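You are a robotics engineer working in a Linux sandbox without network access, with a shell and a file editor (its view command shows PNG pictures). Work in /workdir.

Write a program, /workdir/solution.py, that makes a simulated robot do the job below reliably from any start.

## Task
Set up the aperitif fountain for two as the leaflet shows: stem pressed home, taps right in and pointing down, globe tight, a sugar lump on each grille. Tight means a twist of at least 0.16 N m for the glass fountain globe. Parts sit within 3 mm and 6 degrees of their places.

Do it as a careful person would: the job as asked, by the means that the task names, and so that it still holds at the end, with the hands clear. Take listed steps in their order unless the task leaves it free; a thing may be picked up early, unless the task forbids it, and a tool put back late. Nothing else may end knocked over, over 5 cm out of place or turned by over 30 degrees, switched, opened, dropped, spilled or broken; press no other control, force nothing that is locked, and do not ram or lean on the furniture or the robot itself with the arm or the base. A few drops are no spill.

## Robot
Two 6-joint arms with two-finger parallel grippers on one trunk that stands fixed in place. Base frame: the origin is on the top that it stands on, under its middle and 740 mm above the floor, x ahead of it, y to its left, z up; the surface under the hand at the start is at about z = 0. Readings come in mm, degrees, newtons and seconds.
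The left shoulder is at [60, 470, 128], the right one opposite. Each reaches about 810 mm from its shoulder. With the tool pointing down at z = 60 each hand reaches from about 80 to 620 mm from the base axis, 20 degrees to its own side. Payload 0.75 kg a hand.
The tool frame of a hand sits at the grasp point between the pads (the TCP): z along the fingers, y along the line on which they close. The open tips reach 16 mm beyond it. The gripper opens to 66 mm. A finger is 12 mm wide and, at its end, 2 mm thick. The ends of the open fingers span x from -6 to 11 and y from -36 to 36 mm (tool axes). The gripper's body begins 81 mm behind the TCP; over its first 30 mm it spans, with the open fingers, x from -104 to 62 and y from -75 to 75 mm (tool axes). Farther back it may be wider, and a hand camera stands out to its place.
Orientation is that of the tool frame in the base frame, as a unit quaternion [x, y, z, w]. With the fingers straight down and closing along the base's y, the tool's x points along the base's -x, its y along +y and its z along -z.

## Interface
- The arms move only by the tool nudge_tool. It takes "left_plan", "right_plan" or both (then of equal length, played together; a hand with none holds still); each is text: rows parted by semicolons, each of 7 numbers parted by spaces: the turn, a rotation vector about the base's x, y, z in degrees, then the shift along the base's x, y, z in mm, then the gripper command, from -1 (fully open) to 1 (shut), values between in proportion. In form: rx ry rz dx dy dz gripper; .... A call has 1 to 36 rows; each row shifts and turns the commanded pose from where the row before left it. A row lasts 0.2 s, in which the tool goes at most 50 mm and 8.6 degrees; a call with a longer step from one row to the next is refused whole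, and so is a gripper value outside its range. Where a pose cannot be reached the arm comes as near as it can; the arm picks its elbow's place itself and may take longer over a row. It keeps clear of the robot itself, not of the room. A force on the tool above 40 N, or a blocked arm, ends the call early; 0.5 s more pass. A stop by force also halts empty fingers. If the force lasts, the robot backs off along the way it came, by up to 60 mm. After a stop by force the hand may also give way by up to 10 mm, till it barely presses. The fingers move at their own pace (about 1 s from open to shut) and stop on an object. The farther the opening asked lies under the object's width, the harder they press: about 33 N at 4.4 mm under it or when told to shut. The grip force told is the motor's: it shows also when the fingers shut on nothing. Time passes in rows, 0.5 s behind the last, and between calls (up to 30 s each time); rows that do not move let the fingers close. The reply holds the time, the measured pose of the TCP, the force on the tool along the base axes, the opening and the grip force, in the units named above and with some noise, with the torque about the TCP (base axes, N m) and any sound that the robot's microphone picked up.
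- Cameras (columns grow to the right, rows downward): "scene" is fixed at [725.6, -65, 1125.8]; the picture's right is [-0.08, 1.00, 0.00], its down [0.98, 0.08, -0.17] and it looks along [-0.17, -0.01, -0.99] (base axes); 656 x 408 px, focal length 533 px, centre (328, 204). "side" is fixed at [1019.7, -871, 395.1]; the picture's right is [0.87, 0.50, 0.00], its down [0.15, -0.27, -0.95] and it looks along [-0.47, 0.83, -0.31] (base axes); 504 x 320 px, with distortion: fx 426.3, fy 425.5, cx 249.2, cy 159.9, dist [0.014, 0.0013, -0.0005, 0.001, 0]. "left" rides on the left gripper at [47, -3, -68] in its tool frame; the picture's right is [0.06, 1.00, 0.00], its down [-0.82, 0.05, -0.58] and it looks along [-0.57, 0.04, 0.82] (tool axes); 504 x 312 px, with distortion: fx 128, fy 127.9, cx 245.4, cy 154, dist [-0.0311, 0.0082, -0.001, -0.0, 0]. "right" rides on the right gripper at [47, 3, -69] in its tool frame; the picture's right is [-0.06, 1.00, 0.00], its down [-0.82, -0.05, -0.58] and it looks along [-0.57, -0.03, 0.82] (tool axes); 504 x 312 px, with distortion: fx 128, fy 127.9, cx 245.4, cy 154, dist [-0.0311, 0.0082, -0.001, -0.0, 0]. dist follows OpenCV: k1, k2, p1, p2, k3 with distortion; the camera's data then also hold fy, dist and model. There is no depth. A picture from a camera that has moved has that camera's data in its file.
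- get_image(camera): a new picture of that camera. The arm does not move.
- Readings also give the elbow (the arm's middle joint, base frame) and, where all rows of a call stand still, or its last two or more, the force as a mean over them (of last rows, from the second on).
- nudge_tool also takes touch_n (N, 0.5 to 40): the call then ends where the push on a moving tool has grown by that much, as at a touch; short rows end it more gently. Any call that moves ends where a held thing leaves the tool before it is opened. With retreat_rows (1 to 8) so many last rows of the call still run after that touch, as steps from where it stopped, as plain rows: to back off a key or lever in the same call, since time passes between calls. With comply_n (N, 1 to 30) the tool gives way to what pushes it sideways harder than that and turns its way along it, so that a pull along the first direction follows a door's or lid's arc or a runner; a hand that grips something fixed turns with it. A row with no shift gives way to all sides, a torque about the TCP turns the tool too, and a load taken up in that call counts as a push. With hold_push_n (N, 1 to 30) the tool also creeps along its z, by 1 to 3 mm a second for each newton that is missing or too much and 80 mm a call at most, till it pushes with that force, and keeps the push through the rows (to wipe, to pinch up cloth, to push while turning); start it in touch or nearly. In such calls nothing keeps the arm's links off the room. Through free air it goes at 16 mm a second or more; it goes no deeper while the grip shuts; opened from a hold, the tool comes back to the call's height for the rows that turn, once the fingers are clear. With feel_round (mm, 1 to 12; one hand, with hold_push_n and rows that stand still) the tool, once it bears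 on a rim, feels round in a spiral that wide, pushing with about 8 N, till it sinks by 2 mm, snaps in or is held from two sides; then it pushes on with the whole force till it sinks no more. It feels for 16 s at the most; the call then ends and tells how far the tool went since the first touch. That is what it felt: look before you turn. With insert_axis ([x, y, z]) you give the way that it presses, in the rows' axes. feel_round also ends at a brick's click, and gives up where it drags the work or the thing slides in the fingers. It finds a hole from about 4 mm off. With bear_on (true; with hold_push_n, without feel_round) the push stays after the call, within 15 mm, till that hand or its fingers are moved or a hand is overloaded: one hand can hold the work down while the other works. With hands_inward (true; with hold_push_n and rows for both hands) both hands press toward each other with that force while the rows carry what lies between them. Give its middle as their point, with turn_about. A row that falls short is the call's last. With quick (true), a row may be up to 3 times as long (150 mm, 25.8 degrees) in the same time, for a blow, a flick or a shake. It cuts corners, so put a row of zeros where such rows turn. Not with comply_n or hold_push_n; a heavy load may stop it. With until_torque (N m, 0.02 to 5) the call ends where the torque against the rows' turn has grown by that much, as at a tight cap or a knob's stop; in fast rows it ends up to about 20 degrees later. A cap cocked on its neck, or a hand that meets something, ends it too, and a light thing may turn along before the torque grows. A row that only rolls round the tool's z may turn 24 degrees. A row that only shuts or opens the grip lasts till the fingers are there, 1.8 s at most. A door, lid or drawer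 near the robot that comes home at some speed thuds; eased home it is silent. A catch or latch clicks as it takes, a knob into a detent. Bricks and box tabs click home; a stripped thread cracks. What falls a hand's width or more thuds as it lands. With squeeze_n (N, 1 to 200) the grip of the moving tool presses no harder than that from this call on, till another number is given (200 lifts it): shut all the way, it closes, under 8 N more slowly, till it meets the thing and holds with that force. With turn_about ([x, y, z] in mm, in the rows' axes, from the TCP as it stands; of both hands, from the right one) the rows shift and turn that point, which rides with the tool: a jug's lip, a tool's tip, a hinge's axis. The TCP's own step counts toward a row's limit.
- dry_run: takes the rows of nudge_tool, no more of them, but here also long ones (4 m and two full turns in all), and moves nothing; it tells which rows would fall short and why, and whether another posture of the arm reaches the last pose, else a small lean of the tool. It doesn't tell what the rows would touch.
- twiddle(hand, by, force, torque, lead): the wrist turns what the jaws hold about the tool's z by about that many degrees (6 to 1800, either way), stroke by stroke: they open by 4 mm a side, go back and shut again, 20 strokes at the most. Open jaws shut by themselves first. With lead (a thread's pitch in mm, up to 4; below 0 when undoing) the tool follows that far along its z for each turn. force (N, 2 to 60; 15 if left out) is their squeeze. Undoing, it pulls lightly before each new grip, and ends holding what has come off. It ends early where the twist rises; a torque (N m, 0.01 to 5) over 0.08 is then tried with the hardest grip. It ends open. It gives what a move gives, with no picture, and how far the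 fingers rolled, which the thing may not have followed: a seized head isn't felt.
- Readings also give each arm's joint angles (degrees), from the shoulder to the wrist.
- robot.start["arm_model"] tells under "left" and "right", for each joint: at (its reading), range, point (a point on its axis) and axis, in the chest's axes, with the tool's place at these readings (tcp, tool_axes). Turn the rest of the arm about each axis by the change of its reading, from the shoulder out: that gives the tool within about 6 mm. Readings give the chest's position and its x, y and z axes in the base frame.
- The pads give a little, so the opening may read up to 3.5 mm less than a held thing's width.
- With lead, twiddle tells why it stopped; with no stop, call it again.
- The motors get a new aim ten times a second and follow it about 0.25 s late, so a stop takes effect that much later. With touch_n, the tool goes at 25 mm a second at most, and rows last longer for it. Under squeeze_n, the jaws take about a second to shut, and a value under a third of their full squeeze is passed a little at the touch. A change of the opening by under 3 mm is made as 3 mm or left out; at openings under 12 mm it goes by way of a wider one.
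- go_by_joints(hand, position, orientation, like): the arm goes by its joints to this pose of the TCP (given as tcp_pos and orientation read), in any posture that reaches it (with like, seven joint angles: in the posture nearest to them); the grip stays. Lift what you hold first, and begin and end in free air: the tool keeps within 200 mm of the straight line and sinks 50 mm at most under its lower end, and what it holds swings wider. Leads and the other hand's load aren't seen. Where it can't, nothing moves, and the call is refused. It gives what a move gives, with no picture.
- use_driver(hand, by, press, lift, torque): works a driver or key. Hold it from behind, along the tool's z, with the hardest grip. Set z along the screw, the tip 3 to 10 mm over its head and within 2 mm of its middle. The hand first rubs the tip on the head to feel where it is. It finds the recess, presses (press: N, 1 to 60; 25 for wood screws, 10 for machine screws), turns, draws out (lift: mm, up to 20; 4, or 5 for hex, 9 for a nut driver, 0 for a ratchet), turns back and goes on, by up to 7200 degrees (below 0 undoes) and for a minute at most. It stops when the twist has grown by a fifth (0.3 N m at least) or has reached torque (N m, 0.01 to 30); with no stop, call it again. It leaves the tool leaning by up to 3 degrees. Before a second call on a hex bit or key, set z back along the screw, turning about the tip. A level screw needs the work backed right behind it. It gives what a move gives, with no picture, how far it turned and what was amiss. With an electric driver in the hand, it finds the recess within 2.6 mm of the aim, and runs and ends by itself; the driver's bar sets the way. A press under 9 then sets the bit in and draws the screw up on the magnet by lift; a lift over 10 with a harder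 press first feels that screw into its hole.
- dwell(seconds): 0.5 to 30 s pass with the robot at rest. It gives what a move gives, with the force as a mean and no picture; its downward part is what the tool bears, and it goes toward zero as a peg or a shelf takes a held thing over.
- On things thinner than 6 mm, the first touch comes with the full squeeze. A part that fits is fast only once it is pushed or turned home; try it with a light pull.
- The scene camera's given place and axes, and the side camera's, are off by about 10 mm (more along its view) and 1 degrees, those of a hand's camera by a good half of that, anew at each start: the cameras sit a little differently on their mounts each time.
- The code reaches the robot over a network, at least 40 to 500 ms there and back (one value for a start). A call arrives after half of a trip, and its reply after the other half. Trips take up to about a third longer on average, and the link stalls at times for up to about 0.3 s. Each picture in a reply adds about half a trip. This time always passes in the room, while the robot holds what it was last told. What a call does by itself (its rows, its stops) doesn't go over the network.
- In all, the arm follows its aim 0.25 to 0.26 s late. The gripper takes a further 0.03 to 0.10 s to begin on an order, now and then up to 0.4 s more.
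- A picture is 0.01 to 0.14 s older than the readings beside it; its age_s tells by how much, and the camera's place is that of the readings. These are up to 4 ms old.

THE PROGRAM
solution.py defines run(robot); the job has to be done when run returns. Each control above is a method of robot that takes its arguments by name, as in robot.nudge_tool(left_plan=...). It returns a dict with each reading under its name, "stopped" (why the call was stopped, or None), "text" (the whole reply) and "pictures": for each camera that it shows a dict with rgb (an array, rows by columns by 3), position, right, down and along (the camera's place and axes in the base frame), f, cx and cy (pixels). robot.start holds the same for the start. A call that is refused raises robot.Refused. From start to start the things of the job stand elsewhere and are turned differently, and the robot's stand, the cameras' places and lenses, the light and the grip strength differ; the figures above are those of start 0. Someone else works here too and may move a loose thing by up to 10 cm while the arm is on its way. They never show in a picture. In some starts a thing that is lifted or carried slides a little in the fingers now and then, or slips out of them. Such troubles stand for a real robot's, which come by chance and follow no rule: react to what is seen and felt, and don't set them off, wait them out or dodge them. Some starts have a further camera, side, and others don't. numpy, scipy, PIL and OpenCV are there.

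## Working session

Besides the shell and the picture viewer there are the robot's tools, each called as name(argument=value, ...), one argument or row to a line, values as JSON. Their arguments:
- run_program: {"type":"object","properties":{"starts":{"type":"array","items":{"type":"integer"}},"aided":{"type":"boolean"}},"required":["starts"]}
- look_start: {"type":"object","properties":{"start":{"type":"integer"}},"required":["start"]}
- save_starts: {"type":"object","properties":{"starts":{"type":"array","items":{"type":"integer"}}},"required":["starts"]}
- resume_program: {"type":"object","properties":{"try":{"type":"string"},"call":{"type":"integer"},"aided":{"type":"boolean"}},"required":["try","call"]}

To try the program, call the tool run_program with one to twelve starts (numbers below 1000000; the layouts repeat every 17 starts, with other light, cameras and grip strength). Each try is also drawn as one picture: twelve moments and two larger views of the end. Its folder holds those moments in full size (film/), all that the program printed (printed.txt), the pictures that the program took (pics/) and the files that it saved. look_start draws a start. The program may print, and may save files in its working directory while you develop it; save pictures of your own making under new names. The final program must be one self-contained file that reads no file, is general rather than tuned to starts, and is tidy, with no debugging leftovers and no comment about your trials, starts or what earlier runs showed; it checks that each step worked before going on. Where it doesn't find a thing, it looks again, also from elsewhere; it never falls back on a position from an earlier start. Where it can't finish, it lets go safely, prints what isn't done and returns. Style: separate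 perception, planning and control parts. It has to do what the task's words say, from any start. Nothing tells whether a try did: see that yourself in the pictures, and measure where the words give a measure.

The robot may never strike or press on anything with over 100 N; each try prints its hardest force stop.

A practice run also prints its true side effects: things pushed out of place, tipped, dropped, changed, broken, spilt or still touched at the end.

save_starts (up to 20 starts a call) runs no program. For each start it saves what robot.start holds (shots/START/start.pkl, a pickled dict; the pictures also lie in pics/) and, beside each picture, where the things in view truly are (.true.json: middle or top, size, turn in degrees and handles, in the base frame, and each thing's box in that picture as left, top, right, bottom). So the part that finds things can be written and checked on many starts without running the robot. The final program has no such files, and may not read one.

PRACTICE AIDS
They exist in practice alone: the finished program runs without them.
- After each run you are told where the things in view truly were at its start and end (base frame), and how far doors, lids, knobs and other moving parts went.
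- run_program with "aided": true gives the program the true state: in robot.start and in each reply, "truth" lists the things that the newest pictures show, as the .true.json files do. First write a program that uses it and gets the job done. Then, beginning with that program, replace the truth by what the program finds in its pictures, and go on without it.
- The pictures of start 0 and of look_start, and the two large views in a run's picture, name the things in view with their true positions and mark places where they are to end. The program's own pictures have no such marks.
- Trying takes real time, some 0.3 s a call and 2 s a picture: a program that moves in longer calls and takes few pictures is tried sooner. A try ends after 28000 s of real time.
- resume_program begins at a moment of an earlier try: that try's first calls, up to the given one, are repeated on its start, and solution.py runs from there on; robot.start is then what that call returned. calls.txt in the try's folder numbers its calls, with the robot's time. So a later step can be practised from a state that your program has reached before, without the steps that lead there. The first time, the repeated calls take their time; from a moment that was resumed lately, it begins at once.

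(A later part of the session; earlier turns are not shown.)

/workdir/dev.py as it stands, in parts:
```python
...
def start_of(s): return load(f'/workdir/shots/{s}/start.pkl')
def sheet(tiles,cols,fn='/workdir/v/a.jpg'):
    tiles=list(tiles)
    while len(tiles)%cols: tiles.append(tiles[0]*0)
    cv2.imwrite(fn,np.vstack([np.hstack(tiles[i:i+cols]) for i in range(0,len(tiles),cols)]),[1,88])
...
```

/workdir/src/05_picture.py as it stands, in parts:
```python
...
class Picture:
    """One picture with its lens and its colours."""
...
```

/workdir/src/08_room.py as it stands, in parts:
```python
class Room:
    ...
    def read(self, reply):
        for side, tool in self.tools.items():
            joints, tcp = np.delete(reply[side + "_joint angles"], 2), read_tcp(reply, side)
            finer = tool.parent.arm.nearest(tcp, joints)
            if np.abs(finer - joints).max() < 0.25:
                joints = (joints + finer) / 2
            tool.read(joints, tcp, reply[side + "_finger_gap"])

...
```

```bash
cd /workdir; cat src/11_hand.py src/12_job.py
```

```text
# ======================================================================================
# Control
# ======================================================================================

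class Trouble(Exception):
    """A step did not go as planned."""


class Hand:
    """Drives one arm and its gripper.

    Friction gives each joint some play: the command has to lead by a certain angle before the joint
    follows. That lead is known roughly for either direction and is learned from every free move.
    The joints are springs, so a further lead makes the hand push.
    """

    PARKED = np.array([0, -20, 100, 0, 90, 0.0])
    PLAY = np.array([0.14, 0.78, 0.42, 0.2, 0.22, 0.3])
    STIFFNESS = np.array([170, 270, 400, 62, 65, 10]) * RAD * 1000   # N mm for each degree

    def __init__(self, robot, room, side, pair):
        self.robot, self.room, self.side, self.pair = robot, room, side, pair
        self.tool = room.tools[side]
        self.linkage = self.tool.parent
        self.arm = self.linkage.arm
        self.command, self.command_sure = self.linkage.joints, False
        self.opening = Tool.OPEN
        self.pinch = np.zeros(3)                        # the point between the pads at which it holds
        self.heard = ""
        self.learned = np.zeros((2, 6))
        self.weight = 0.0                               # of what it carries, in N
        self.push = np.zeros(3)                         # the force that it is to exert ...
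        self.push_point = np.zeros(3)                   # ... at this point in the tool's axes
        self.reply = robot.start

    def levers(self, joints, point):
        """How a point in the tool's axes moves with each joint, in mm for a radian, as columns."""
        motions = self.arm.joint_twists(joints) / RAD
        return motions[:3] + np.cross(motions[3:].T, apply(self.arm.tcp(joints), point)).T

    def leads(self, joints):
        """The leads at which the joints begin to move down and up, as two rows."""
        forearm, wrist, tcp = (self.levers(joints, p)[2] / 1000 for p in (
            apply(inverse(self.arm.tcp(joints)), place(self.arm.links(joints)[2])), -Z * self.arm.tool, np.zeros(3)))
        sag = forearm * [0, 1.2, 0, 0, 0, 0] + wrist * [0, 1.3, 0.3, 0, 0, 0] + tcp * [0, 1.0, 0.6, 2.7, 1.0, 0]
        play = self.PLAY + np.abs(sag) * [0, 0.3, 0.3, 0, 0, 0]
        load = self.push @ self.levers(joints, self.push_point) + self.weight * tcp * 1000
        return sag + load / self.STIFFNESS + np.outer([-1, 1], play) + self.learned

    def note(self, reply):
        """Takes in a reply. A stop makes the robot command both arms to where they are."""
        self.reply = reply
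        self.heard += str(reply.get("heard", ""))
        self.room.read(reply)
        for hand in self.pair.values() if reply["stopped"] else ():
            hand.command, hand.command_sure = hand.linkage.joints, False
        return reply["stopped"]

    def command_directly(self, joints):
        """Lets the robot itself go to a posture, which also tells its exact command."""
        pose = self.arm.tcp(joints)
        if not self.note(self.robot.go_by_joints(
                hand=self.side, position=place(pose).tolist(), like=np.insert(joints, 2, 0).tolist(),
                orientation=Rotation.from_matrix(pose[:3, :3]).as_quat().tolist())):
            self.command, self.command_sure = joints, True

    def send(self, commands, **options):
        """Plays joint commands, one a row. Gives the reason if the robot stopped early."""
        commands = np.vstack([self.command, commands])
        poses = self.arm.tcp(commands)
        far, turned = distance(poses[1:], poses[:-1])
        parts = 1 + np.maximum(far / 46, turned / 8).astype(int)
        commands = np.vstack([np.linspace(a, b, n + 1)[1:] for a, b, n in zip(commands, commands[1:], parts)])
        grip = 1 - 2 * self.opening / Tool.OPEN
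        for first in range(0, len(commands), 36):
            poses = self.arm.tcp(np.vstack([self.command, commands[first:first + 36]]))
            rows = np.roll(difference(poses[1:], poses[:-1]), 3, 1)
            plan = "; ".join(" ".join(f"{value:.4f}" for value in (*row, grip)) for row in rows)
            if self.note(self.robot.nudge_tool(**{self.side + "_plan": plan}, **options)):
                return self.reply["stopped"]
            self.command = commands[first:first + 36][-1]
        return None

    def follow(self, path, speed, free=True, **options):
        """Moves the true joints along a path at that many mm a row, easing in and out.

        After a free move the command eases back into the play, so that the joints do not creep on.
        """
        start = self.linkage.joints
        path = np.vstack([start, np.asarray(path) - self.linkage.offsets])
        poses = self.arm.tcp(path)
        lengths = np.maximum(distance(poses[1:], poses[:-1])[0], norm(np.diff(path, axis=0) * [9, 9, 7, 5, 5, 4]))
        marks = np.concatenate([[0], np.cumsum(lengths + 1e-6)])
        count = 1 + int(marks[-1] / speed + 0.7)
        paces = np.minimum(1, np.minimum(np.arange(count) + 1, count - np.arange(count)) / 2.5)
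        targets = np.stack([np.interp(np.cumsum(paces) / paces.sum() * marks[-1], marks, q) for q in path.T], 1)
        down, up = self.leads(start)
        lean = np.clip((self.command - start - down) / np.maximum(up - down, 0.1), 0, 1)
        commands, run = [], np.zeros(6)
        for target, step in zip(targets, np.diff(np.vstack([start, targets]), axis=0)):
            lean = np.clip(lean + step / 0.04, 0, 1)
            run = np.where(run * step > 0, run + step, step)
            down, up = self.leads(target)
            commands.append(target + down + lean * (up - down))
        aim = commands[-1]
        if free:
            commands += [aim, aim, aim + (0.5 - lean) * (up - down) * [0, 0.6, 0.5, 0, 0, 0]]
        stopped = self.send(commands, **options)
        if free and not stopped:
            self._learn(aim, run)
        return stopped

    def _learn(self, aim, run):
        """Moves the leads of the direction in which each joint last ran toward those that it needed."""
        surplus = np.clip(aim - self.linkage.joints - self.leads(self.linkage.joints), -0.7, 0.7)
        news = np.where(np.outer([-1, 1], run) > 0.1, surplus * [0.35, 0.5, 0.3, 0.2, 0.2, 0.2], 0)
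        self.learned += news + 0.4 * news[::-1]
        middle, half = self.learned.mean(0), np.diff(self.learned, axis=0)[0] / 2
        self.learned = middle + np.outer([-1, 1], np.clip(half, -0.5 * self.PLAY, 0.6 * self.PLAY))

    def postures(self, poses):
        """The true joint angles that bring the true TCP to each of some poses in turn."""
        like = self.linkage.joints + self.linkage.offsets
        path = self.arm.nearest(inverse(self.linkage.stand) @ poses @ inverse(self.linkage.rest @ self.tool.local), like)
        if not np.abs(np.diff(np.vstack([like, path]), axis=0)).max() < 25:
            raise Trouble(f"the {self.side} hand cannot reach that far")
        return path

    def glide(self, goal, speed=12, **options):
        """Moves the TCP straight to a pose."""
        now = self.tool.pose()
        far, turned = distance(goal, now)
        shares = np.linspace(0, 1, 2 + int(far / 8 + turned / 3))[1:]
        return self.follow(self.postures(nudged(now, np.outer(shares, difference(goal, now)))), speed, **options)

    def travel(self, goal, speed=40):
        """Goes round all that is in the way to a pose of the TCP, or to a posture."""
        space = Space(self.room, self.side)
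        posture = goal if goal.ndim == 1 else space.postures(goal)
        path = None if np.isnan(posture[0]) else space.route(posture, max(self.tool.gap, self.opening))
        if path is None:
            raise Trouble(f"the {self.side} hand finds no way")
        if self.follow(path, speed) or f"{self.side} forearm leant" in self.reply["text"]:
            raise Trouble(f"the {self.side} arm met something on its way")
        if not self.command_sure and space.slack(posture, self.tool.gap, True) > 15:
            self.command_directly(self.command)

    def settle(self, goal, tolerance, point=np.zeros(3), weights=np.eye(3), tries=4):
        """Corrects the pose till a point in the tool's axes misses by less than the tolerance; gives the miss.

        The shoulder, which has most play, is left out of corrections that hardly need it.
        """
        for left in range(tries, -1, -1):
            now, joints = self.tool.pose(), self.linkage.joints + self.linkage.offsets
            miss = np.concatenate([weights @ (apply(goal, point) - apply(now, point)), 0.4 * difference(goal, now)[3:]])
            if norm(miss) < tolerance or not left:
                return norm(miss)
            rows = np.vstack([weights @ self.levers(joints, point) * RAD, 0.4 * self.arm.joint_twists(joints)[3:] / RAD])
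            step = np.linalg.solve(rows.T @ rows + 0.002 * np.eye(6), rows.T @ miss)
            rows[:, 1] = 0
            without = np.linalg.solve(rows.T @ rows + 0.002 * np.eye(6), rows.T @ miss)
            if self.follow([joints + (without if norm(rows @ without - miss) < 0.6 * tolerance else step)], 6):
                raise Trouble(f"the {self.side} hand met something")

    def relax(self):
        """Stops pushing and stays where it is."""
        self.push = np.zeros(3)
        easy = self.linkage.joints + self.leads(self.linkage.joints).mean(0)
        self.send([(self.command + easy) / 2, easy])

    def set_jaws(self, opening, squeeze=200):
        self.opening = opening
        self.send([self.command], squeeze_n=squeeze)
        for _ in range(3):
            if opening < 1 and self.reply[self.side + "_gripper_force"] > 1 or abs(self.tool.gap - opening) < 2.5:
                break
            self.send([self.command] * 2)


class Worker:
    """The two hands and their cameras at work on single parts."""

    PECKS = [np.zeros(3), *circle(1.4, 5)[[0, 2, 4, 1, 3]], *circle(2.8, 8)[[0, 3, 6, 1, 4, 7, 2, 5]]]

    def __init__(self, robot):
        self.robot = robot
        self.room = Room(robot.start)
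        self.hands = {}
        self.hands.update((side, Hand(robot, self.room, side, self.hands)) for side in SIDES)

    def photograph(self, camera):
        data = self.robot.get_image(camera=camera)["pictures"][camera]
        self.room.read_camera(camera, data)
        return Picture(camera, data)

    def look(self, camera, bodies=None):
        picture = self.photograph(camera)
        self.room.see(picture, bodies)
        return picture

    def park(self, side):
        hand = self.hands[side]
        if np.abs(hand.linkage.joints - Hand.PARKED).max() > 10:
            hand.travel(Hand.PARKED + hand.linkage.offsets)

    def view(self, side, point, reach, earlier=(), **options):
        """Brings a hand's camera to see a point; gives its line of sight."""
        posture, line = plan_view(self.room, side, point, reach, earlier, **options)
        if posture is None:
            raise Trouble(f"the {side} camera finds no place to look from")
        self.hands[side].travel(posture)
        return line

    def inspect(self, part):
        """Finds out from close by how a part lies."""
        side, kind = SIDES[int(part.middle()[1] < 0)], part.kind
        spot = part.middle()
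        spot[2] = self.room.ground(spot)
        part.known = False
        self.room.clutter.append((Balls(spot[None], np.array([min(2 * kind.shape.radius, 110)])), np.eye(4)))
        views, lines = [], []
        try:
            for _ in range(2):
                lines.append(self.view(side, part.middle(), 80 + 1.1 * kind.shape.radius, lines))
                views.append((self.look(side), self.room.blockers(side)))
        finally:
            self.room.clutter.pop()
        pose, _, match, _ = search_pose(kind, spot, views)
        if match < kind.least_match:
            raise Trouble(f"the {kind.name} is not where it was")
        part.reset(None, pose, [1.5] * 3 + [3] * 3, shift(apply(pose, kind.shape.middle)))
        part.known = part.inspected = True
        self.room.see(views[-1][0], [part])

    def grasp(self, part, transfer):
        """Shuts a hand on a part."""
        hand = self.hands[transfer.side]

        def behind(back):
            return part.pose() @ transfer.alike @ transfer.grip @ shift(-back * Z)

        hand.opening = opening_for(transfer.width)
        hand.travel(behind(BACK_OFF))
        part.loosen([0.7] * 3 + [0.5] * 3, shift(part.middle()))
        self.look(hand.side)
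        if not part.seen():
            raise Trouble(f"the {part.kind.name} is not where it was")
        hand.glide(behind(18))
        hand.settle(behind(18), 1.3, transfer.middle, np.diag([1, 1, 0.3]) @ inverse(behind(0))[:3, :3])
        hand.glide(behind(0), 6)
        if hand.settle(behind(0), 1.5, transfer.middle, tries=3) < 3.5:
            hand.set_jaws(0, FITS[part.kind].squeeze)
            if abs(hand.tool.gap + 1 - transfer.width) < 3.5:
                hand.pinch = transfer.middle
                return hand
        hand.set_jaws(opening_for(transfer.width))
        self.back_off(hand)
        raise Trouble(f"the fingers did not shut on the {part.kind.name} as planned")

    def take(self, part, transfer):
        """Shuts the hand on a part, which the pads line up and which then goes with them."""
        hand = self.grasp(part, transfer)
        pinch, planned = hand.tool.pose() @ shift(transfer.middle), transfer.grip @ shift(transfer.middle)
        slip = difference(inverse(pinch) @ part.pose() @ transfer.alike @ planned, np.eye(4)) * [1, 0, 1, 0, 1, 0]
        part.reset(hand.tool, pinch @ nudged(np.eye(4), slip) @ inverse(planned), [1, 0.4, 1, 1.5, 2.5, 1.5], pinch)
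        return hand

    def check_hold(self, hand, part):
        """Sees how a part lies in the fingers, where it may have slid."""
        if hand.tool.gap < 3:
            raise Trouble(f"the {part.kind.name} slipped out of the fingers")
        part.loosen([1, 0.1, 1, 0.5, 2, 0.5], hand.tool.pose() @ shift(hand.pinch))
        self.look(hand.side)

    def lift(self, hand, part):
        hand.weight = FITS[part.kind].weight
        hand.glide(shift(45 * Z) @ hand.tool.pose(), 14, free=False)
        self.check_hold(hand, part)

    def offset(self, part, seat):
        """Where the tip of a part is, from its place and in the axes of the seat."""
        tip = FITS[part.kind].tip
        return apply(inverse(seat.pose()) @ part.pose(), tip) - tip

    def height(self, part, seat):
        """How far a part still has to go into its seat."""
        return self.offset(part, seat) @ FITS[part.kind].way

    def held_at(self, part, seat, height, aside=0):
        """The TCP that holds a part at some height before its seat."""
        return seat.pose() @ shift(FITS[part.kind].way * height + aside) @ inverse(part.local)

    def line_up(self, hand, part, seat, height, aside=0, tolerance=0.7):
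        fit = FITS[part.kind]
        weights = (np.eye(3) - 0.75 * np.outer(fit.way, fit.way)) @ inverse(seat.pose())[:3, :3]
        hand.settle(self.held_at(part, seat, height, aside), tolerance, apply(part.local, fit.tip), weights, 5)

    def bring(self, hand, part, seat):
        """Holds a part before its seat, with the other hand's camera watching from aside."""
        fit = FITS[part.kind]
        hand.travel(self.held_at(part, seat, fit.depth + HOVER), 30)
        self.check_hold(hand, part)
        hand.glide(self.held_at(part, seat, fit.depth + 9))
        mouth = apply(seat.pose(), fit.tip + fit.way * (fit.depth + 8))
        own = mouth - place(self.room.cameras[hand.side].pose())
        self.view(OTHER[hand.side], mouth, 115, [own, seat.pose()[:3, :3] @ fit.way], keep_off=22, but=part)
        self.look(OTHER[hand.side])
        self.line_up(hand, part, seat, fit.depth + 5, tolerance=1.2)
        self.check_hold(hand, part)
        self.look(OTHER[hand.side])

    def press(self, hand, part, seat, aside, most, until=-5):
        """Moves a part toward its seat, pushing harder where it sticks, till it snaps in or goes no farther."""
        fit = FITS[part.kind]
        hand.push_point, hand.heard = apply(part.local, fit.tip), ""
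        force, gap, stuck = 0.0, hand.tool.gap, False
        for _ in range(30):
            before = self.height(part, seat)
            if before < until or hand.heard:
                break
            hand.push = -force * seat.pose()[:3, :3] @ fit.way
            if hand.glide(self.held_at(part, seat, before - 4.5, aside), 3, free=False) or abs(hand.tool.gap - gap) > 2:
                raise Trouble(f"the {part.kind.name} came loose in the fingers")
            if before - self.height(part, seat) > 0.8:
                stuck = False
            elif force < most:
                force = min(force + max(3, most / 6), most)
            elif stuck or most:
                break
            else:
                stuck = True

    def insert(self, hand, part, seat):
        """Finds the mouth of a seat with the tip of a part, by trying places round the likeliest one."""
        fit = FITS[part.kind]
        across, inside = frame(np.zeros(3), fit.way, Y), fit.depth - 3.5
        for count, peck in enumerate(self.PECKS):
            self.line_up(hand, part, seat, fit.depth + 3, apply(across, peck))
            self.press(hand, part, seat, apply(across, peck), fit.probe, inside - 2)
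            if self.height(part, seat) < inside:
                return
            hand.relax()
            hand.glide(self.held_at(part, seat, fit.depth + 4), 4, free=False)
            if count % 2 == 0:
                self.check_hold(hand, part)
                self.look(OTHER[hand.side])
        raise Trouble(f"the {part.kind.name} does not go in")

    def press_home(self, hand, part, seat):
        fit, offset = FITS[part.kind], self.offset(part, seat)
        self.press(hand, part, seat, offset - fit.way * (offset @ fit.way), fit.force)
        hand.relax()

    def let_go(self, hand, part, host):
        hand.weight = 0
        hand.relax()
        part.reset(host, part.pose(), [1] * 3 + [2] * 3, shift(part.middle()))
        hand.set_jaws(opening_for(hand.tool.gap + 1, False))

    def back_off(self, hand):
        hand.glide(hand.tool.pose() @ shift(-BACK_OFF * Z), 8, free=False)

    def drag(self, plinth, transfer):
        """Slides the plinth over the table by its socket."""
        hand = self.take(plinth, transfer)
        goal, force = transfer.goal @ transfer.grip, 8
        hand.push_point = hand.pinch
        for _ in range(8):
            rest = (place(goal) - place(hand.tool.pose())) * [1, 1, 0]
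            if norm(rest) < 10:
                break
            hand.push = force * unit(rest)
            before = hand.tool.pose()
            hand.glide(shift(unit(rest) * min(norm(rest), 40)) @ frame(place(before), goal[:3, 2], goal[:3, 0]), 8, free=False)
            force = min(force + 4 * (distance(hand.tool.pose(), before)[0] < 0.7 * min(norm(rest), 40)), 24)
        hand.relax()
        hand.set_jaws(opening_for(transfer.width))
        flat = frame(place(plinth.pose()) * [1, 1, 0], Z, transfer.goal[:3, 0])
        plinth.reset(None, flat, [4, 4, 0.3, 0.1, 0.1, 4])
        self.look(hand.side)
        self.back_off(hand)
        self.look(hand.side)

    def stroke(self, hand, globe, seat, sweep, **options):
        """Turns the held globe clockwise about its stud."""
        shares = np.linspace(0, 1, 1 + sweep // 3)[1:]
        start = self.held_at(globe, seat, self.height(globe, seat))
        axis = seat.pose()
        return hand.follow(hand.postures(turn_about(place(axis), axis[:3, 2], -sweep * shares) @ start), 18, free=False, **options)
```

```bash
cd /workdir; cat build.sh exp/common.py exp/a1.py exp/s2.py; cat dev.py ov.py
```

```text
#!/bin/bash
# ./build.sh [dev files...] -> solution.py
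cd /workdir; cat $(ls src/[0-9][0-9]_*.py | LC_ALL=C sort) "$@" > solution.py; python3 -m py_compile solution.py && wc -l solution.py

import pickle,time,traceback,os,io
np.set_printoptions(precision=2,suppress=True,linewidth=200)
def things_of(e): return e['truth'] if isinstance(e['truth'],list) else e['truth']['things']
KINDS={k.name:k for k in (PLINTH,LEAFLET,STEM,GLASS,GRILLE,LUMP,TAP,KEY,GLOBE,*BOARDS.values())}
BY_WORD=dict(stem=STEM,glass=GLASS,grille=GRILLE,lump=LUMP,tap=TAP,key=KEY,globe=GLOBE)
OUT=[]
def say(*a):
    s=' '.join(('%.2f'%x if isinstance(x,(float,np.floating)) else str(x)) for x in a)
    open('trace.txt','a').write(s+'\n')
class Spy:
    """dev wrapper: counts and logs calls"""
    def __init__(s,robot): s.r=robot; s.start=robot.start; s.Refused=robot.Refused; s.n=0; s.log=[]; s.truth=None
    def __getattr__(s,name):
        def call(**k):
            r=getattr(s.r,name)(**k); s.n+=1
            if 'truth' in r and name=='get_image': s.truth=things_of(r)
            s.log.append((s.n,name,k,{a:b for a,b in r.items() if a not in('pictures',)}))
            if name!='get_image':
                extra=[l for l in r['text'].split('\n') if not l.startswith(('left_','right_','t:','chest'))]
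                extra=[l for l in extra if l.strip()]
                extra=[l for l in extra if 'joints allow' not in l]
                if extra or r.get('stopped'): say('  #',s.n,extra)
            return r
        return call
class Pk(pickle.Pickler):
    def persistent_id(s,o):
        if isinstance(o,Spy): return 'robot'
        if isinstance(o,Kind) and o.name in KINDS: return 'k'+o.name
        if isinstance(o,Shape):
            for k in KINDS.values():
                if o is k.shape: return 's'+k.name
        if isinstance(o,type) and o.__name__ in globals() and globals()[o.__name__] is o and o.__module__==Kind.__module__: return 'c'+o.__name__
    def reducer_override(s,o):
        if type(o).__module__==Kind.__module__ and not isinstance(o,type) and hasattr(o,'__dict__') and not callable(o):
            return object.__new__,(type(o),),{k:v for k,v in o.__dict__.items() if k not in('tints','standout','colours','greenery')}
        return NotImplemented
def unpk(f,robot):
    class U(pickle.Unpickler):
        def persistent_load(s,i):
            return robot if i=='robot' else KINDS[i[1:]] if i[0]=='k' else KINDS[i[1:]].shape if i[0]=='s' else globals()[i[1:]]
    return U(open(f,'rb') if isinstance(f,str) else f).load()
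def checkpoint(w,tag,*more):
    os.makedirs('ck',exist_ok=True); Pk(open('ck/%04d_%s.pkl'%(w.robot.n,tag),'wb')).dump((w.robot.n,w,*more)); say('== checkpoint',w.robot.n,tag)
def overlay(room,P,n):
    os.makedirs('ov',exist_ok=True); k=2.4
    im=cv2.resize(np.clip(P.rgb[...,::-1],0,255).astype(np.uint8),None,fx=k,fy=k,interpolation=cv2.INTER_CUBIC)
    P.pose=room.cameras[P.camera].pose()
    for b in room.bodies:
        if b.known and b.kind is not LEAFLET:
            for p in Edges(P,b.shape,b.pose(),room.blockers(P.camera,b),spacing=3).pixels:
                cv2.circle(im,(int(((p[0]+.5)*k-.5)*16),int(((p[1]+.5)*k-.5)*16)),14,(0,255,0) if b.seen() else (0,0,255) if b.match else (255,0,255),-1,cv2.LINE_AA,4)
    cv2.imwrite('ov/%04d_%s.jpg'%(n,P.camera),im,[1,80])
def snapshot(w,P):
    import zlib
    os.makedirs('st',exist_ok=True); f=io.BytesIO(); Q=copy.copy(P); Q.rgb=P.rgb.astype(np.uint8)
    Pk(f).dump((w.room,Q,w.robot.truth)); open('st/%04d_%s.z'%(w.robot.n,P.camera),'wb').write(zlib.compress(f.getvalue(),1))
def unsnap(fn):
    import zlib
    room,P,truth=unpk(io.BytesIO(zlib.decompress(open(fn,'rb').read())),None); P.rgb=P.rgb.astype(np.float32)
    return room,P,truth
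def look(w,camera,bodies=None):
    t=time.time(); P=w.photograph(camera); snapshot(w,P); w.room.see(P,bodies)
    say('  look',w.robot.n,camera,' '.join('%s:%.2f'%(b.kind.name.split()[-1],b.match) for b in w.room.bodies if b.match is not None and b.known),'(%.1fs)'%(time.time()-t))
    overlay(w.room,P,w.robot.n); return P
Worker.look=look
def traced(cls,name,fn):
    f=getattr(cls,name)
    def g(*a,**k):
        r=f(*a,**k); fn(r,*a,**k); return r
    setattr(cls,name,g)
def state(h):
    r=h.reply; s=h.side
    return 'F',np.array(r[s+'_contact_force']),'T',np.array(r[s+'_ft_torque']),'gap',h.tool.gap,'sur',h.command-h.linkage.joints-h.leads(h.linkage.joints).mean(0)
traced(Hand,'glide',lambda r,h,goal,*a,**k:say('    glide',h.robot.n,h.side[0],'miss',difference(h.tool.pose(),goal).round(1),'push',float(norm(h.push)),*state(h)))
traced(Hand,'settle',lambda r,h,goal,*a,**k:say('    settle',h.robot.n,h.side[0],'%.1f'%r,difference(h.tool.pose(),goal).round(1)))
traced(Hand,'travel',lambda r,h,goal,*a,**k:say('    travel',h.robot.n,h.side[0],'q',h.linkage.joints.round(0),'miss',difference(h.tool.pose(),goal).round(1) if goal.ndim>1 else ''))
traced(Hand,'set_jaws',lambda r,h,*a,**k:say('    jaws',h.robot.n,a,'gap',h.tool.gap,'grip',h.reply[h.side+'_gripper_force']))
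def true_of(w,part):
    c=[t for t in w.robot.truth or [] if 'size' in t and not t['name'].startswith('board') and t['name'].split()[-1]==part.kind.name.split()[-1]]
    if not c: return 'no truth'
    t=min(c,key=lambda t:norm(t['centre']-part.middle())); return t['centre'],t['yaw'],t['tilt'],'est',part.middle(),float(heading(part.pose()[:3,0])),float(angle_between(part.pose()[:3,2],Z))
def rel(part,seat): return difference(inverse(seat.pose())@part.pose()@shift(FITS[part.kind].tip),shift(FITS[part.kind].tip))
def aided_setup(w):
    room=w.room
    for h in w.hands.values(): h.command_directly(Hand.PARKED)
    for s in SIDES: say('mount',room.calibrate_mount(w.photograph(s)))
    P=w.photograph('scene'); T=[t for t in w.robot.truth if 'size' in t]; sg=[2,2,.1,.05,.05,1]
    T+=[t for t in things_of(w.robot.start) if 'size' in t and t['name'] not in [u['name'] for u in T]]; say([t['name'].split()[-1] for t in T])
    for t in T:
        n=t['name']; pose=shift(np.array(t['centre'])*[1,1,0])@turn(Z,t['yaw'])
        if n.startswith('board'): room.add(BOARDS['left' if 'stem' in n else 'right'],pose,sg)
        elif 'plinth' in n: room.add(PLINTH,pose,sg)
        elif 'leaflet' in n: room.add(LEAFLET,pose@turn(Z,-90)@shift(96*X),sg)
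    for t in things_of(w.robot.start)+w.robot.truth:
        if 'shirt' in t['name'] and not room.clutter: room.clutter.append((Balls(np.array([[326,t['centre'][1],-20]]),np.array([110])),np.eye(4)))
    room.see(P)
    for t in T:
        k=BY_WORD.get(t['name'].split()[-1])
        if k and not t['name'].startswith('board'):
            spot=np.array(t['centre'],float); spot[2]=room.ground(spot)
            pose,_,m,_=search_pose(k,spot,[(P,room.blockers('scene'))],3); b=room.add(k,pose,[3,3,3,6,6,6]); say(k.name,m,*true_of(w,b))
def run(robot):
    spy=Spy(robot)
    try: main(spy)
    except Exception: traceback.print_exc(); say(traceback.format_exc())
    pickle.dump(spy.log,open('log.pkl','wb'))

def finish_part(w,hand,part,seat,tr):
    plinth=[b for b in w.room.bodies if b.kind is PLINTH][0]
    w.insert(hand,part,seat); say('inside',rel(part,seat)); checkpoint(w,'inside',part,seat,tr)
    if part.kind is GLOBE: return True
    w.press_home(hand,part,seat); say('home',rel(part,seat),hand.heard); snapped='snap' in hand.heard or 'click' in hand.heard
    w.check_hold(hand,part); w.look(OTHER[hand.side]); say('seen home',rel(part,seat),*true_of(w,part))
    w.let_go(hand,part,seat.host); w.back_off(hand)
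    part.reset(seat.host,seat.pose(),[.4]*3+[.4]*3 if snapped else [1]*3+[1.5]*3,shift(part.middle()))
    for s in SIDES: w.look(s)
    say('released',rel(part,seat),*true_of(w,part),*true_of(w,plinth)); part.seat=seat
    for s in SIDES: w.park(s)
def main(robot):
    ck=open('/workdir/exp/resume.txt').read().split(); skip=open('/workdir/exp/skip.txt').read().split()
    if ck:
        robot.n,w,*more=unpk(ck[0],robot); room=w.room; room.read(robot.start)
        if more and finish_part(w,w.hands[more[2].side],*more): return
    else:
        w=Worker(robot); room=w.room; aided_setup(w)
        plinth=[b for b in room.bodies if b.kind is PLINTH][0]
        tr=plan_plinth(room,plinth)
        if tr: say('drag',tr.side,tr.cost,place(tr.goal)); w.drag(plinth,tr); say('dragged',*true_of(w,plinth)); w.park(tr.side)
    plinth=[b for b in room.bodies if b.kind is PLINTH][0]
    for kind,hostkind,locs in STEPS:
        while kind.name.split()[-1] not in skip:
            seats=[Seat(h,l) for h in room.bodies if h.kind is hostkind and (h.seat or h.kind is PLINTH) for l in locs if not any(b.seat and b.seat.host is h and np.allclose(b.seat.local,l) for b in room.bodies)]
            parts=[b for b in room.bodies if b.kind is kind and not b.seat]
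            if not parts or not seats: break
            checkpoint(w,kind.name.split()[-1])
            for part in parts:
                if not part.inspected: w.inspect(part); say('inspected',kind.name,*true_of(w,part))
            plans=[[(plan_seating(room,p,s),p,s) for s in seats] for p in parts]; say('costs',np.array([[x[0].cost for x in r] for r in plans]))
            pairs=min(([plans[i][j] for j,i in enumerate(o)] for o in itertools.permutations(range(len(parts)),len(seats))),key=lambda ps:sum(min(p[0].cost,20) for p in ps))
            tr,part,seat=max(pairs,key=lambda p:p[0].cost if p[0].side else -1); fit=FITS[kind]
            if not tr.side: say('NO PLAN',kind.name); break
            say('plan',tr.side,tr.cost,tr.width,'tilt at goal',float(angle_between((tr.goal@tr.grip)[:3,2],-Z)),'x up',float((tr.goal@tr.grip)[2,0]),place(tr.grip))
            w.park(OTHER[tr.side])
            hand=w.take(part,tr); say('taken',difference(inverse(part.local),tr.grip))
            w.lift(hand,part); say('lifted',difference(inverse(part.local),tr.grip),*true_of(w,part))
            if kind is GLOBE:
                g,sweep=plan_stroke(Space(room,hand.side,alone=True),seat.pose(),inverse(part.local)[None],np.zeros(1)); part.local=inverse(g); say('sweep',sweep)
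            w.bring(hand,part,seat); say('brought',rel(part,seat),*true_of(w,part),*true_of(w,plinth)); checkpoint(w,'brought',part,seat,tr)
            if finish_part(w,hand,part,seat,tr): return
def main(robot):
    _,w,globe,seat,tr,g,sweep=unpk('/workdir/runs/018_start9/ck/0285_stroke.pkl',robot); room=w.room; room.read(robot.start); robot.n=458
    hand=w.hands[tr.side]; other=OTHER[tr.side]; hand.push=np.zeros(3)
    plinth=[b for b in room.bodies if b.kind is PLINTH][0]
    hand.command_directly(hand.linkage.joints+hand.leads(hand.linkage.joints).mean(0))
    globe.reset(seat.host,shift(Z*1)@seat.pose(),[.5,.5,2,.2,.2,.2]); w.look(hand.side); w.look(other); say('now',rel(globe,seat),*true_of(w,globe))
    for squeeze in (0,6,9,12,0,15,19,24):
        at=seat.pose(); axis=seat.pose()
        start=at@g
        hand.glide(start,25); hand.settle(start,1.5)
        if squeeze: hand.set_jaws(0,squeeze); hand.send([hand.command]*2)
        say('shut',squeeze,*state(hand),hand.reply[hand.side+'_gripper_force'])
        arc=turn_about(place(axis),axis[:3,2],-90*np.linspace(0,1,31))@start
        Ts=[]
        for piece in np.array_split(hand.postures(arc[1:]),6):
            hand.follow(piece,18,free=False); Ts.append([hand.reply[hand.side+'_ft_torque'][2],hand.reply[hand.side+'_gripper_force'],hand.tool.gap,hand.reply[hand.side+'_contact_force'][2]])
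        say(np.array(Ts).T)
        hand.relax(); hand.set_jaws(66); plinth.loosen([3,3,0,0,0,3]); w.look(other); w.look(hand.side); say('   seen',rel(globe,seat),*true_of(w,globe),*true_of(w,plinth))
        hand.follow(hand.postures(arc[::-1]),30)
    w.back_off(hand)
import glob,pickle,sys,time,json,os
for _f in sorted(glob.glob('/workdir/src/[0-9][0-9]_*.py')): exec(compile(open(_f).read(),_f,'exec'))
np.set_printoptions(precision=2,suppress=True,linewidth=200)
def load(p): return pickle.load(open(p,'rb'))
def start_of(s): return load(f'/workdir/shots/{s}/start.pkl')
def sheet(tiles,cols,fn='/workdir/v/a.jpg'):
    tiles=list(tiles)
    while len(tiles)%cols: tiles.append(tiles[0]*0)
    cv2.imwrite(fn,np.vstack([np.hstack(tiles[i:i+cols]) for i in range(0,len(tiles),cols)]),[1,88])
def zoom(P,uv,half,size,marks=(),gamma=0.85,label=''):
    size=np.broadcast_to(size,2); k=size[0]/(2*half); M=np.array([[k,0,size[0]/2-uv[0]*k],[0,k,size[1]/2-uv[1]*k]])
    im=cv2.warpAffine(P.rgb[...,::-1],M,tuple(int(s) for s in size),flags=cv2.INTER_CUBIC)
    im=np.ascontiguousarray((255*(np.clip(im,0,255)/255.)**gamma).astype(np.uint8))
    for pts,col in marks:
        for p in np.asarray(pts).reshape(-1,2)@M[:,:2].T+M[:,2]:
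            if np.all(np.abs(p)<5000): cv2.circle(im,(int(p[0]*16),int(p[1]*16)),18,col,-1,cv2.LINE_AA,4)
    cv2.putText(im,str(label),(4,16),0,0.5,(0,0,255),1)
    return im
def tcp_read(r,h):
    T=shift(r[h+'_tcp_pos']); T[:3,:3]=Rotation.from_quat(r[h+'_orientation']).as_matrix(); return T
import sys,cv2,glob,numpy as np
run=sys.argv[1]; run=glob.glob('/workdir/runs/'+run+'*')[0]
ims=[]
for n in sys.argv[2:]:
    f=sorted(glob.glob(f'{run}/ov/{int(n):04d}_*.jpg'))[0]; im=cv2.imread(f)
    if 'scene' not in f: im=im[:,200:1000]
    im=cv2.resize(im,(800,749)); cv2.putText(im,f.split('/')[-1],(5,20),0,0.7,(0,0,255),2); ims.append(im)
while len(ims)%2: ims.append(ims[0]*0)
cv2.imwrite('/workdir/v/a.jpg',np.vstack([np.hstack(ims[i:i+2]) for i in range(0,len(ims),2)]),[1,85])
```

View /workdir/start0/pics/000_scene.png

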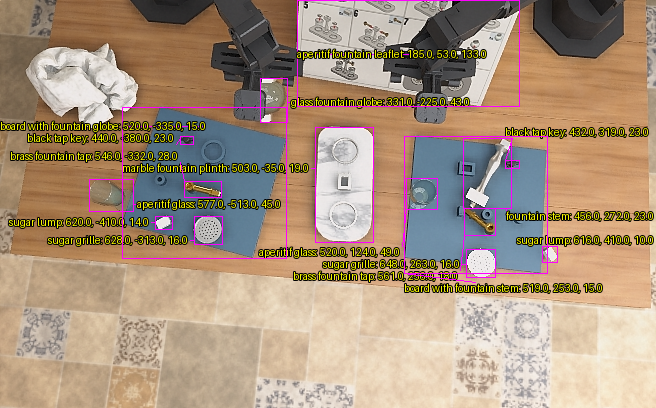

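```bash
cd /workdir; cat tools_show.py; python3 tools_show.py 0 5 11; ls shots; ls runs; cat t8.py
```

```text
import json,sys
for s in map(int,sys.argv[1:]):
    th={}
    for c in ['scene','side','left','right']:
        try: d=json.load(open(f'shots/{s}/pics/000_{c}.true.json'))
        except: continue
        for t in d['things']:
            th[(t['name'],str(t.get('centre',t.get('top'))))]=t
    print('---',s)
    for t in th.values():
        if 'size' not in t: print('  ',{k:v for k,v in t.items() if k!='box'}); continue
        print('  %-18s'%t['name'][-18:],[int(x) for x in t['centre']],'yaw',int(t['yaw']),'tilt',t['tilt'], t['size'] if t['name'].split()[-1] not in ('plinth','glass','grille','lump','tap','key','stem','globe','leaflet') else '')
--- 0
  le fountain plinth [503, -35, 19] yaw 3 tilt 0 
  aperitif glass     [577, -513, 45] yaw -8 tilt 14 
  sugar grille       [628, -313, 16] yaw 164 tilt 0 
  sugar lump         [620, -410, 14] yaw 123 tilt 0 
  brass fountain tap [546, -332, 28] yaw -100 tilt 1 
  black tap key      [440, -380, 23] yaw -89 tilt 0 
  aperitif glass     [520, 124, 49] yaw 52 tilt 0 
  sugar grille       [648, 263, 16] yaw 133 tilt 0 
  sugar lump         [616, 410, 10] yaw 39 tilt 16 
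  brass fountain tap [561, 256, 18] yaw 51 tilt 15 
  black tap key      [432, 319, 23] yaw 96 tilt 0 
  fountain stem      [456, 272, 23] yaw 65 tilt 92 
  ass fountain globe [331, -225, 43] yaw -145 tilt 55 
  f fountain leaflet [185, 53, 133] yaw 85 tilt 0 
  ith fountain globe [520, -335, 15] yaw 80 tilt 0 
  with fountain stem [519, 253, 15] yaw 88 tilt 0 
--- 5
  le fountain plinth [534, 84, 19] yaw 16 tilt 0 
  aperitif glass     [356, -52, 45] yaw 99 tilt 15 
  sugar grille       [643, -242, 16] yaw 15 tilt 0 
  sugar lump         [596, -333, 14] yaw -88 tilt 0 
  brass fountain tap [486, -288, 18] yaw -45 tilt 15 
  black tap key      [483, -144, 23] yaw -129 tilt 0 
  aperitif glass     [610, 265, 49] yaw -18 tilt 0 
  sugar grille       [655, 358, 14] yaw -77 tilt 18 
  sugar lump         [586, 424, 14] yaw -42 tilt 0 
  brass fountain tap [518, 377, 18] yaw -112 tilt 15 
  black tap key      [396, 252, 15] yaw -7 tilt 0 
  fountain stem      [374, 320, 19] yaw -123 tilt 95 
  ass fountain globe [278, -172, 44] yaw 52 tilt 103 
  f fountain leaflet [178, 139, 133] yaw 89 tilt 0 
   {'name': 'striped t-shirt', 'centre': [326.0, -476.0, 31.0], 'corners': [[229.0, -440.0, 17.0], [318.0, -587.0, 49.0], [425.0, -450.0, 13.0], [351.0, -362.0, 3.0]], 'top_z': 96.0, 'own_corners': [[292.0, -448.0, 2.0], [350.0, -459.0, 1.0], [412.0, -444.0, 1.0], [278.0, -513.0, 1.0]], 'lies_open': 0.2, 'neck': [391.0, -495.0, 19.0]}
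  with fountain stem [512, 405, 15] yaw 90 tilt 0 
--- 11
  le fountain plinth [502, 6, 19] yaw -158 tilt 0 
  aperitif glass     [538, -162, 49] yaw 147 tilt 0 
  sugar grille       [641, -291, 16] yaw 124 tilt 0 
  sugar lump         [592, -372, 14] yaw -178 tilt 0 
  brass fountain tap [551, -293, 28] yaw -86 tilt 1 
  black tap key      [543, -425, 23] yaw -151 tilt 0 
  aperitif glass     [704, 232, 23] yaw 91 tilt 92 
  sugar grille       [596, 380, 16] yaw 147 tilt 0 
  sugar lump         [535, 463, 14] yaw -65 tilt 0 
  brass fountain tap [506, 268, 18] yaw -114 tilt 15 
  black tap key      [518, 350, 23] yaw 160 tilt 0 
  fountain stem      [392, 234, 20] yaw 116 tilt 89 
  ass fountain globe [284, -273, 44] yaw -59 tilt 103 
  f fountain leaflet [180, 97, 133] yaw 93 tilt 0 
  with fountain stem [485, 351, 15] yaw 92 tilt 0 
  ith fountain globe [527, -302, 15] yaw 94 tilt 0 
0
1
10
11
12
13
14
15
16
2
3
4
5
6
7
8
9
002_start0
003_start16
004_start3
005_start16
006_start16
007_start0
008_start2
009_start3
010_start2
011_start3
011_start5
012_start3
013_start3
014_start20
014_start3
014_start37
015_start5
016_start3
016_start4
016_start9
017_start9
018_start9
019_start9
020_start9
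exec(open('/workdir/dev.py').read())
def truth(s):
    th={}
    for c in ['scene','side','left','right']:
        try: d=json.load(open(f'/workdir/shots/{s}/pics/000_{c}.true.json'))
        except: continue
        for t in d['things']:
            if 'size' in t: th[(t['name'],str(t.get('centre')))]=t
    return list(th.values())
def make_room(s,move=(0,0)):
    st=start_of(s); room=Room(st); sg=np.zeros(6)
    for k in SIDES: room.tools[k].read(Hand.PARKED,room.tools[k].parent.arm.tcp(Hand.PARKED),66)
    for t in truth(s):
        n=t['name']; pose=shift(np.array(t['centre'])*[1,1,0])@turn(Z,t['yaw'])
        if 'plinth' in n: pl=room.add(PLINTH,shift([*move,0])@pose,sg)
        elif 'leaflet' in n: room.add(LEAFLET,pose@turn(Z,-90)@shift(96*X),sg)
    return room,pl
def rest(kind,up,xy,yaw):
    u=inverse(frame(np.zeros(3),up,X if abs(unit(up)[0])<0.7 else Z))@shift(-kind.shape.middle)
    return shift([*xy,-apply(u,kind.shape.hull)[:,2].min()])@turn(Z,yaw)@u
def evaluate(s,move=(0,0)):
    room,pl=make_room(s,move); P=pl.pose(); S=P@shift(20*Z); out={}
    ends=HALF_TURN if P[0,0]>0 else HALF_TURN[::-1]
    def go(kind,goal,ups):
        res=[]; fit=FITS[kind]; way=goal[:3,:3]@fit.way*(fit.depth+HOVER)
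        for up in ups:
            r=[]
            for k,sg in (('left',1),('right',-1)):
                sp=Space(room,k,alone=True)
                c=np.array([plan_transfer(sp,kind,rest(kind,up,(520,300*sg),a),goal[None],way).cost for a in (range(0,360,45) if kind is TAP or up is not Z else (0,60,120) if kind in (KEY,LUMP) else (0,))])
                r.append('%4.1f(%d)'%(c.min(),(c<7).sum()))
            res.append('/'.join(r))
        out.setdefault(kind.name,[]).append(res)
    go(STEM,S,[Y]); room.add(STEM,S,np.zeros(6))
    for kind,f,ups in ((GLASS,lambda e:P@e@shift([70,0,19.5]),[Z,X]),(GRILLE,lambda e:P@e@shift([70,0,94.5]),[Z]),(LUMP,lambda e:P@e@shift([70,0,110.3]),[Z]),
        (TAP,lambda e:S@e@shift([22,0,144]),[leaning(15),Y,-Y]),(KEY,lambda e:S@e@shift([70,0,141]),[Z,Y])):
        for e in ends: go(kind,f(e),ups)
        for e in ends: room.add(kind,f(e),np.zeros(6))
    go(GLOBE,S@shift(HEAD_TOP*Z),[Z,leaning(55),leaning(108)])
    return out,P
if __name__=='__main__':
  for a in eval(sys.argv[1]):
    t=time.time(); o,P=evaluate(*a); print(a,place(P),round(heading(P[:3,0])),round(time.time()-t),'s')
    for k,v in o.items(): print('   %-10s'%k,' || '.join('  '.join(res) for res in v),flush=True)
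```

save_starts(
  starts=[17,18,19,20,21,22,23,24,25,26,27,28,29,30,31,32,33],
)

```text
shots/17: start.pkl, pics/000_scene.true.json, pics/000_right.true.json, pics/000_left.true.json, pics/000_side.true.json
shots/18: start.pkl, pics/000_scene.true.json, pics/000_right.true.json, pics/000_left.true.json, pics/000_side.true.json
shots/19: start.pkl, pics/000_scene.true.json, pics/000_right.true.json, pics/000_left.true.json, pics/000_side.true.json
shots/20: start.pkl, pics/000_scene.true.json, pics/000_right.true.json, pics/000_left.true.json, pics/000_side.true.json
shots/21: start.pkl, pics/000_scene.true.json, pics/000_right.true.json, pics/000_left.true.json, pics/000_side.true.json
shots/22: start.pkl, pics/000_scene.true.json, pics/000_right.true.json, pics/000_left.true.json, pics/000_side.true.json
shots/23: start.pkl, pics/000_scene.true.json, pics/000_right.true.json, pics/000_left.true.json, pics/000_side.true.json
shots/24: start.pkl, pics/000_scene.true.json, pics/000_right.true.json, pics/000_left.true.json, pics/000_side.true.json
shots/25: start.pkl, pics/000_scene.true.json, pics/000_right.true.json, pics/000_left.true.json, pics/000_side.true.json
shots/26: start.pkl, pics/000_scene.true.json, pics/000_right.true.json, pics/000_left.true.json, pics/000_side.true.json
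shots/27: start.pkl, pics/000_scene.true.json, pics/000_right.true.json, pics/000_left.true.json, pics/000_side.true.json
shots/28: start.pkl, pics/000_scene.true.json, pics/000_right.true.json, pics/000_left.true.json, pics/000_side.true.json
shots/29: start.pkl, pics/000_scene.true.json, pics/000_right.true.json, pics/000_left.true.json, pics/000_side.true.json
shots/30: start.pkl, pics/000_scene.true.json, pics/000_right.true.json, pics/000_left.true.json, pics/000_side.true.json
shots/31: start.pkl, pics/000_scene.true.json, pics/000_right.true.json, pics/000_left.true.json, pics/000_side.true.json
shots/32: start.pkl, pics/000_scene.true.json, pics/000_right.true.json, pics/000_left.true.json, pics/000_side.true.json
shots/33: start.pkl, pics/000_scene.true.json, pics/000_right.true.json, pics/000_left.true.json, pics/000_side.true.json
```

```bash
cd /workdir; cat > d1.py <<'E'
exec(open('/workdir/dev.py').read())
tiles=[]
for s in map(int,sys.argv[1:]):
    P=Picture('scene',start_of(s)['pictures']['scene']); w,g=P.tints
    a=P.rgb[...,::-1].astype(np.uint8)[:330]
    b=np.dstack([np.clip(-w-0.3,0,1)*255,np.clip(g/0.04,0,1)*255,np.clip((0.8-np.abs(w))/0.5,0,1)*255]).astype(np.uint8)[:330]
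    tiles+=[a,b]
sheet(tiles,2)
E
python3 d1.py 1 5 11 14
```

```text
(no output)
```

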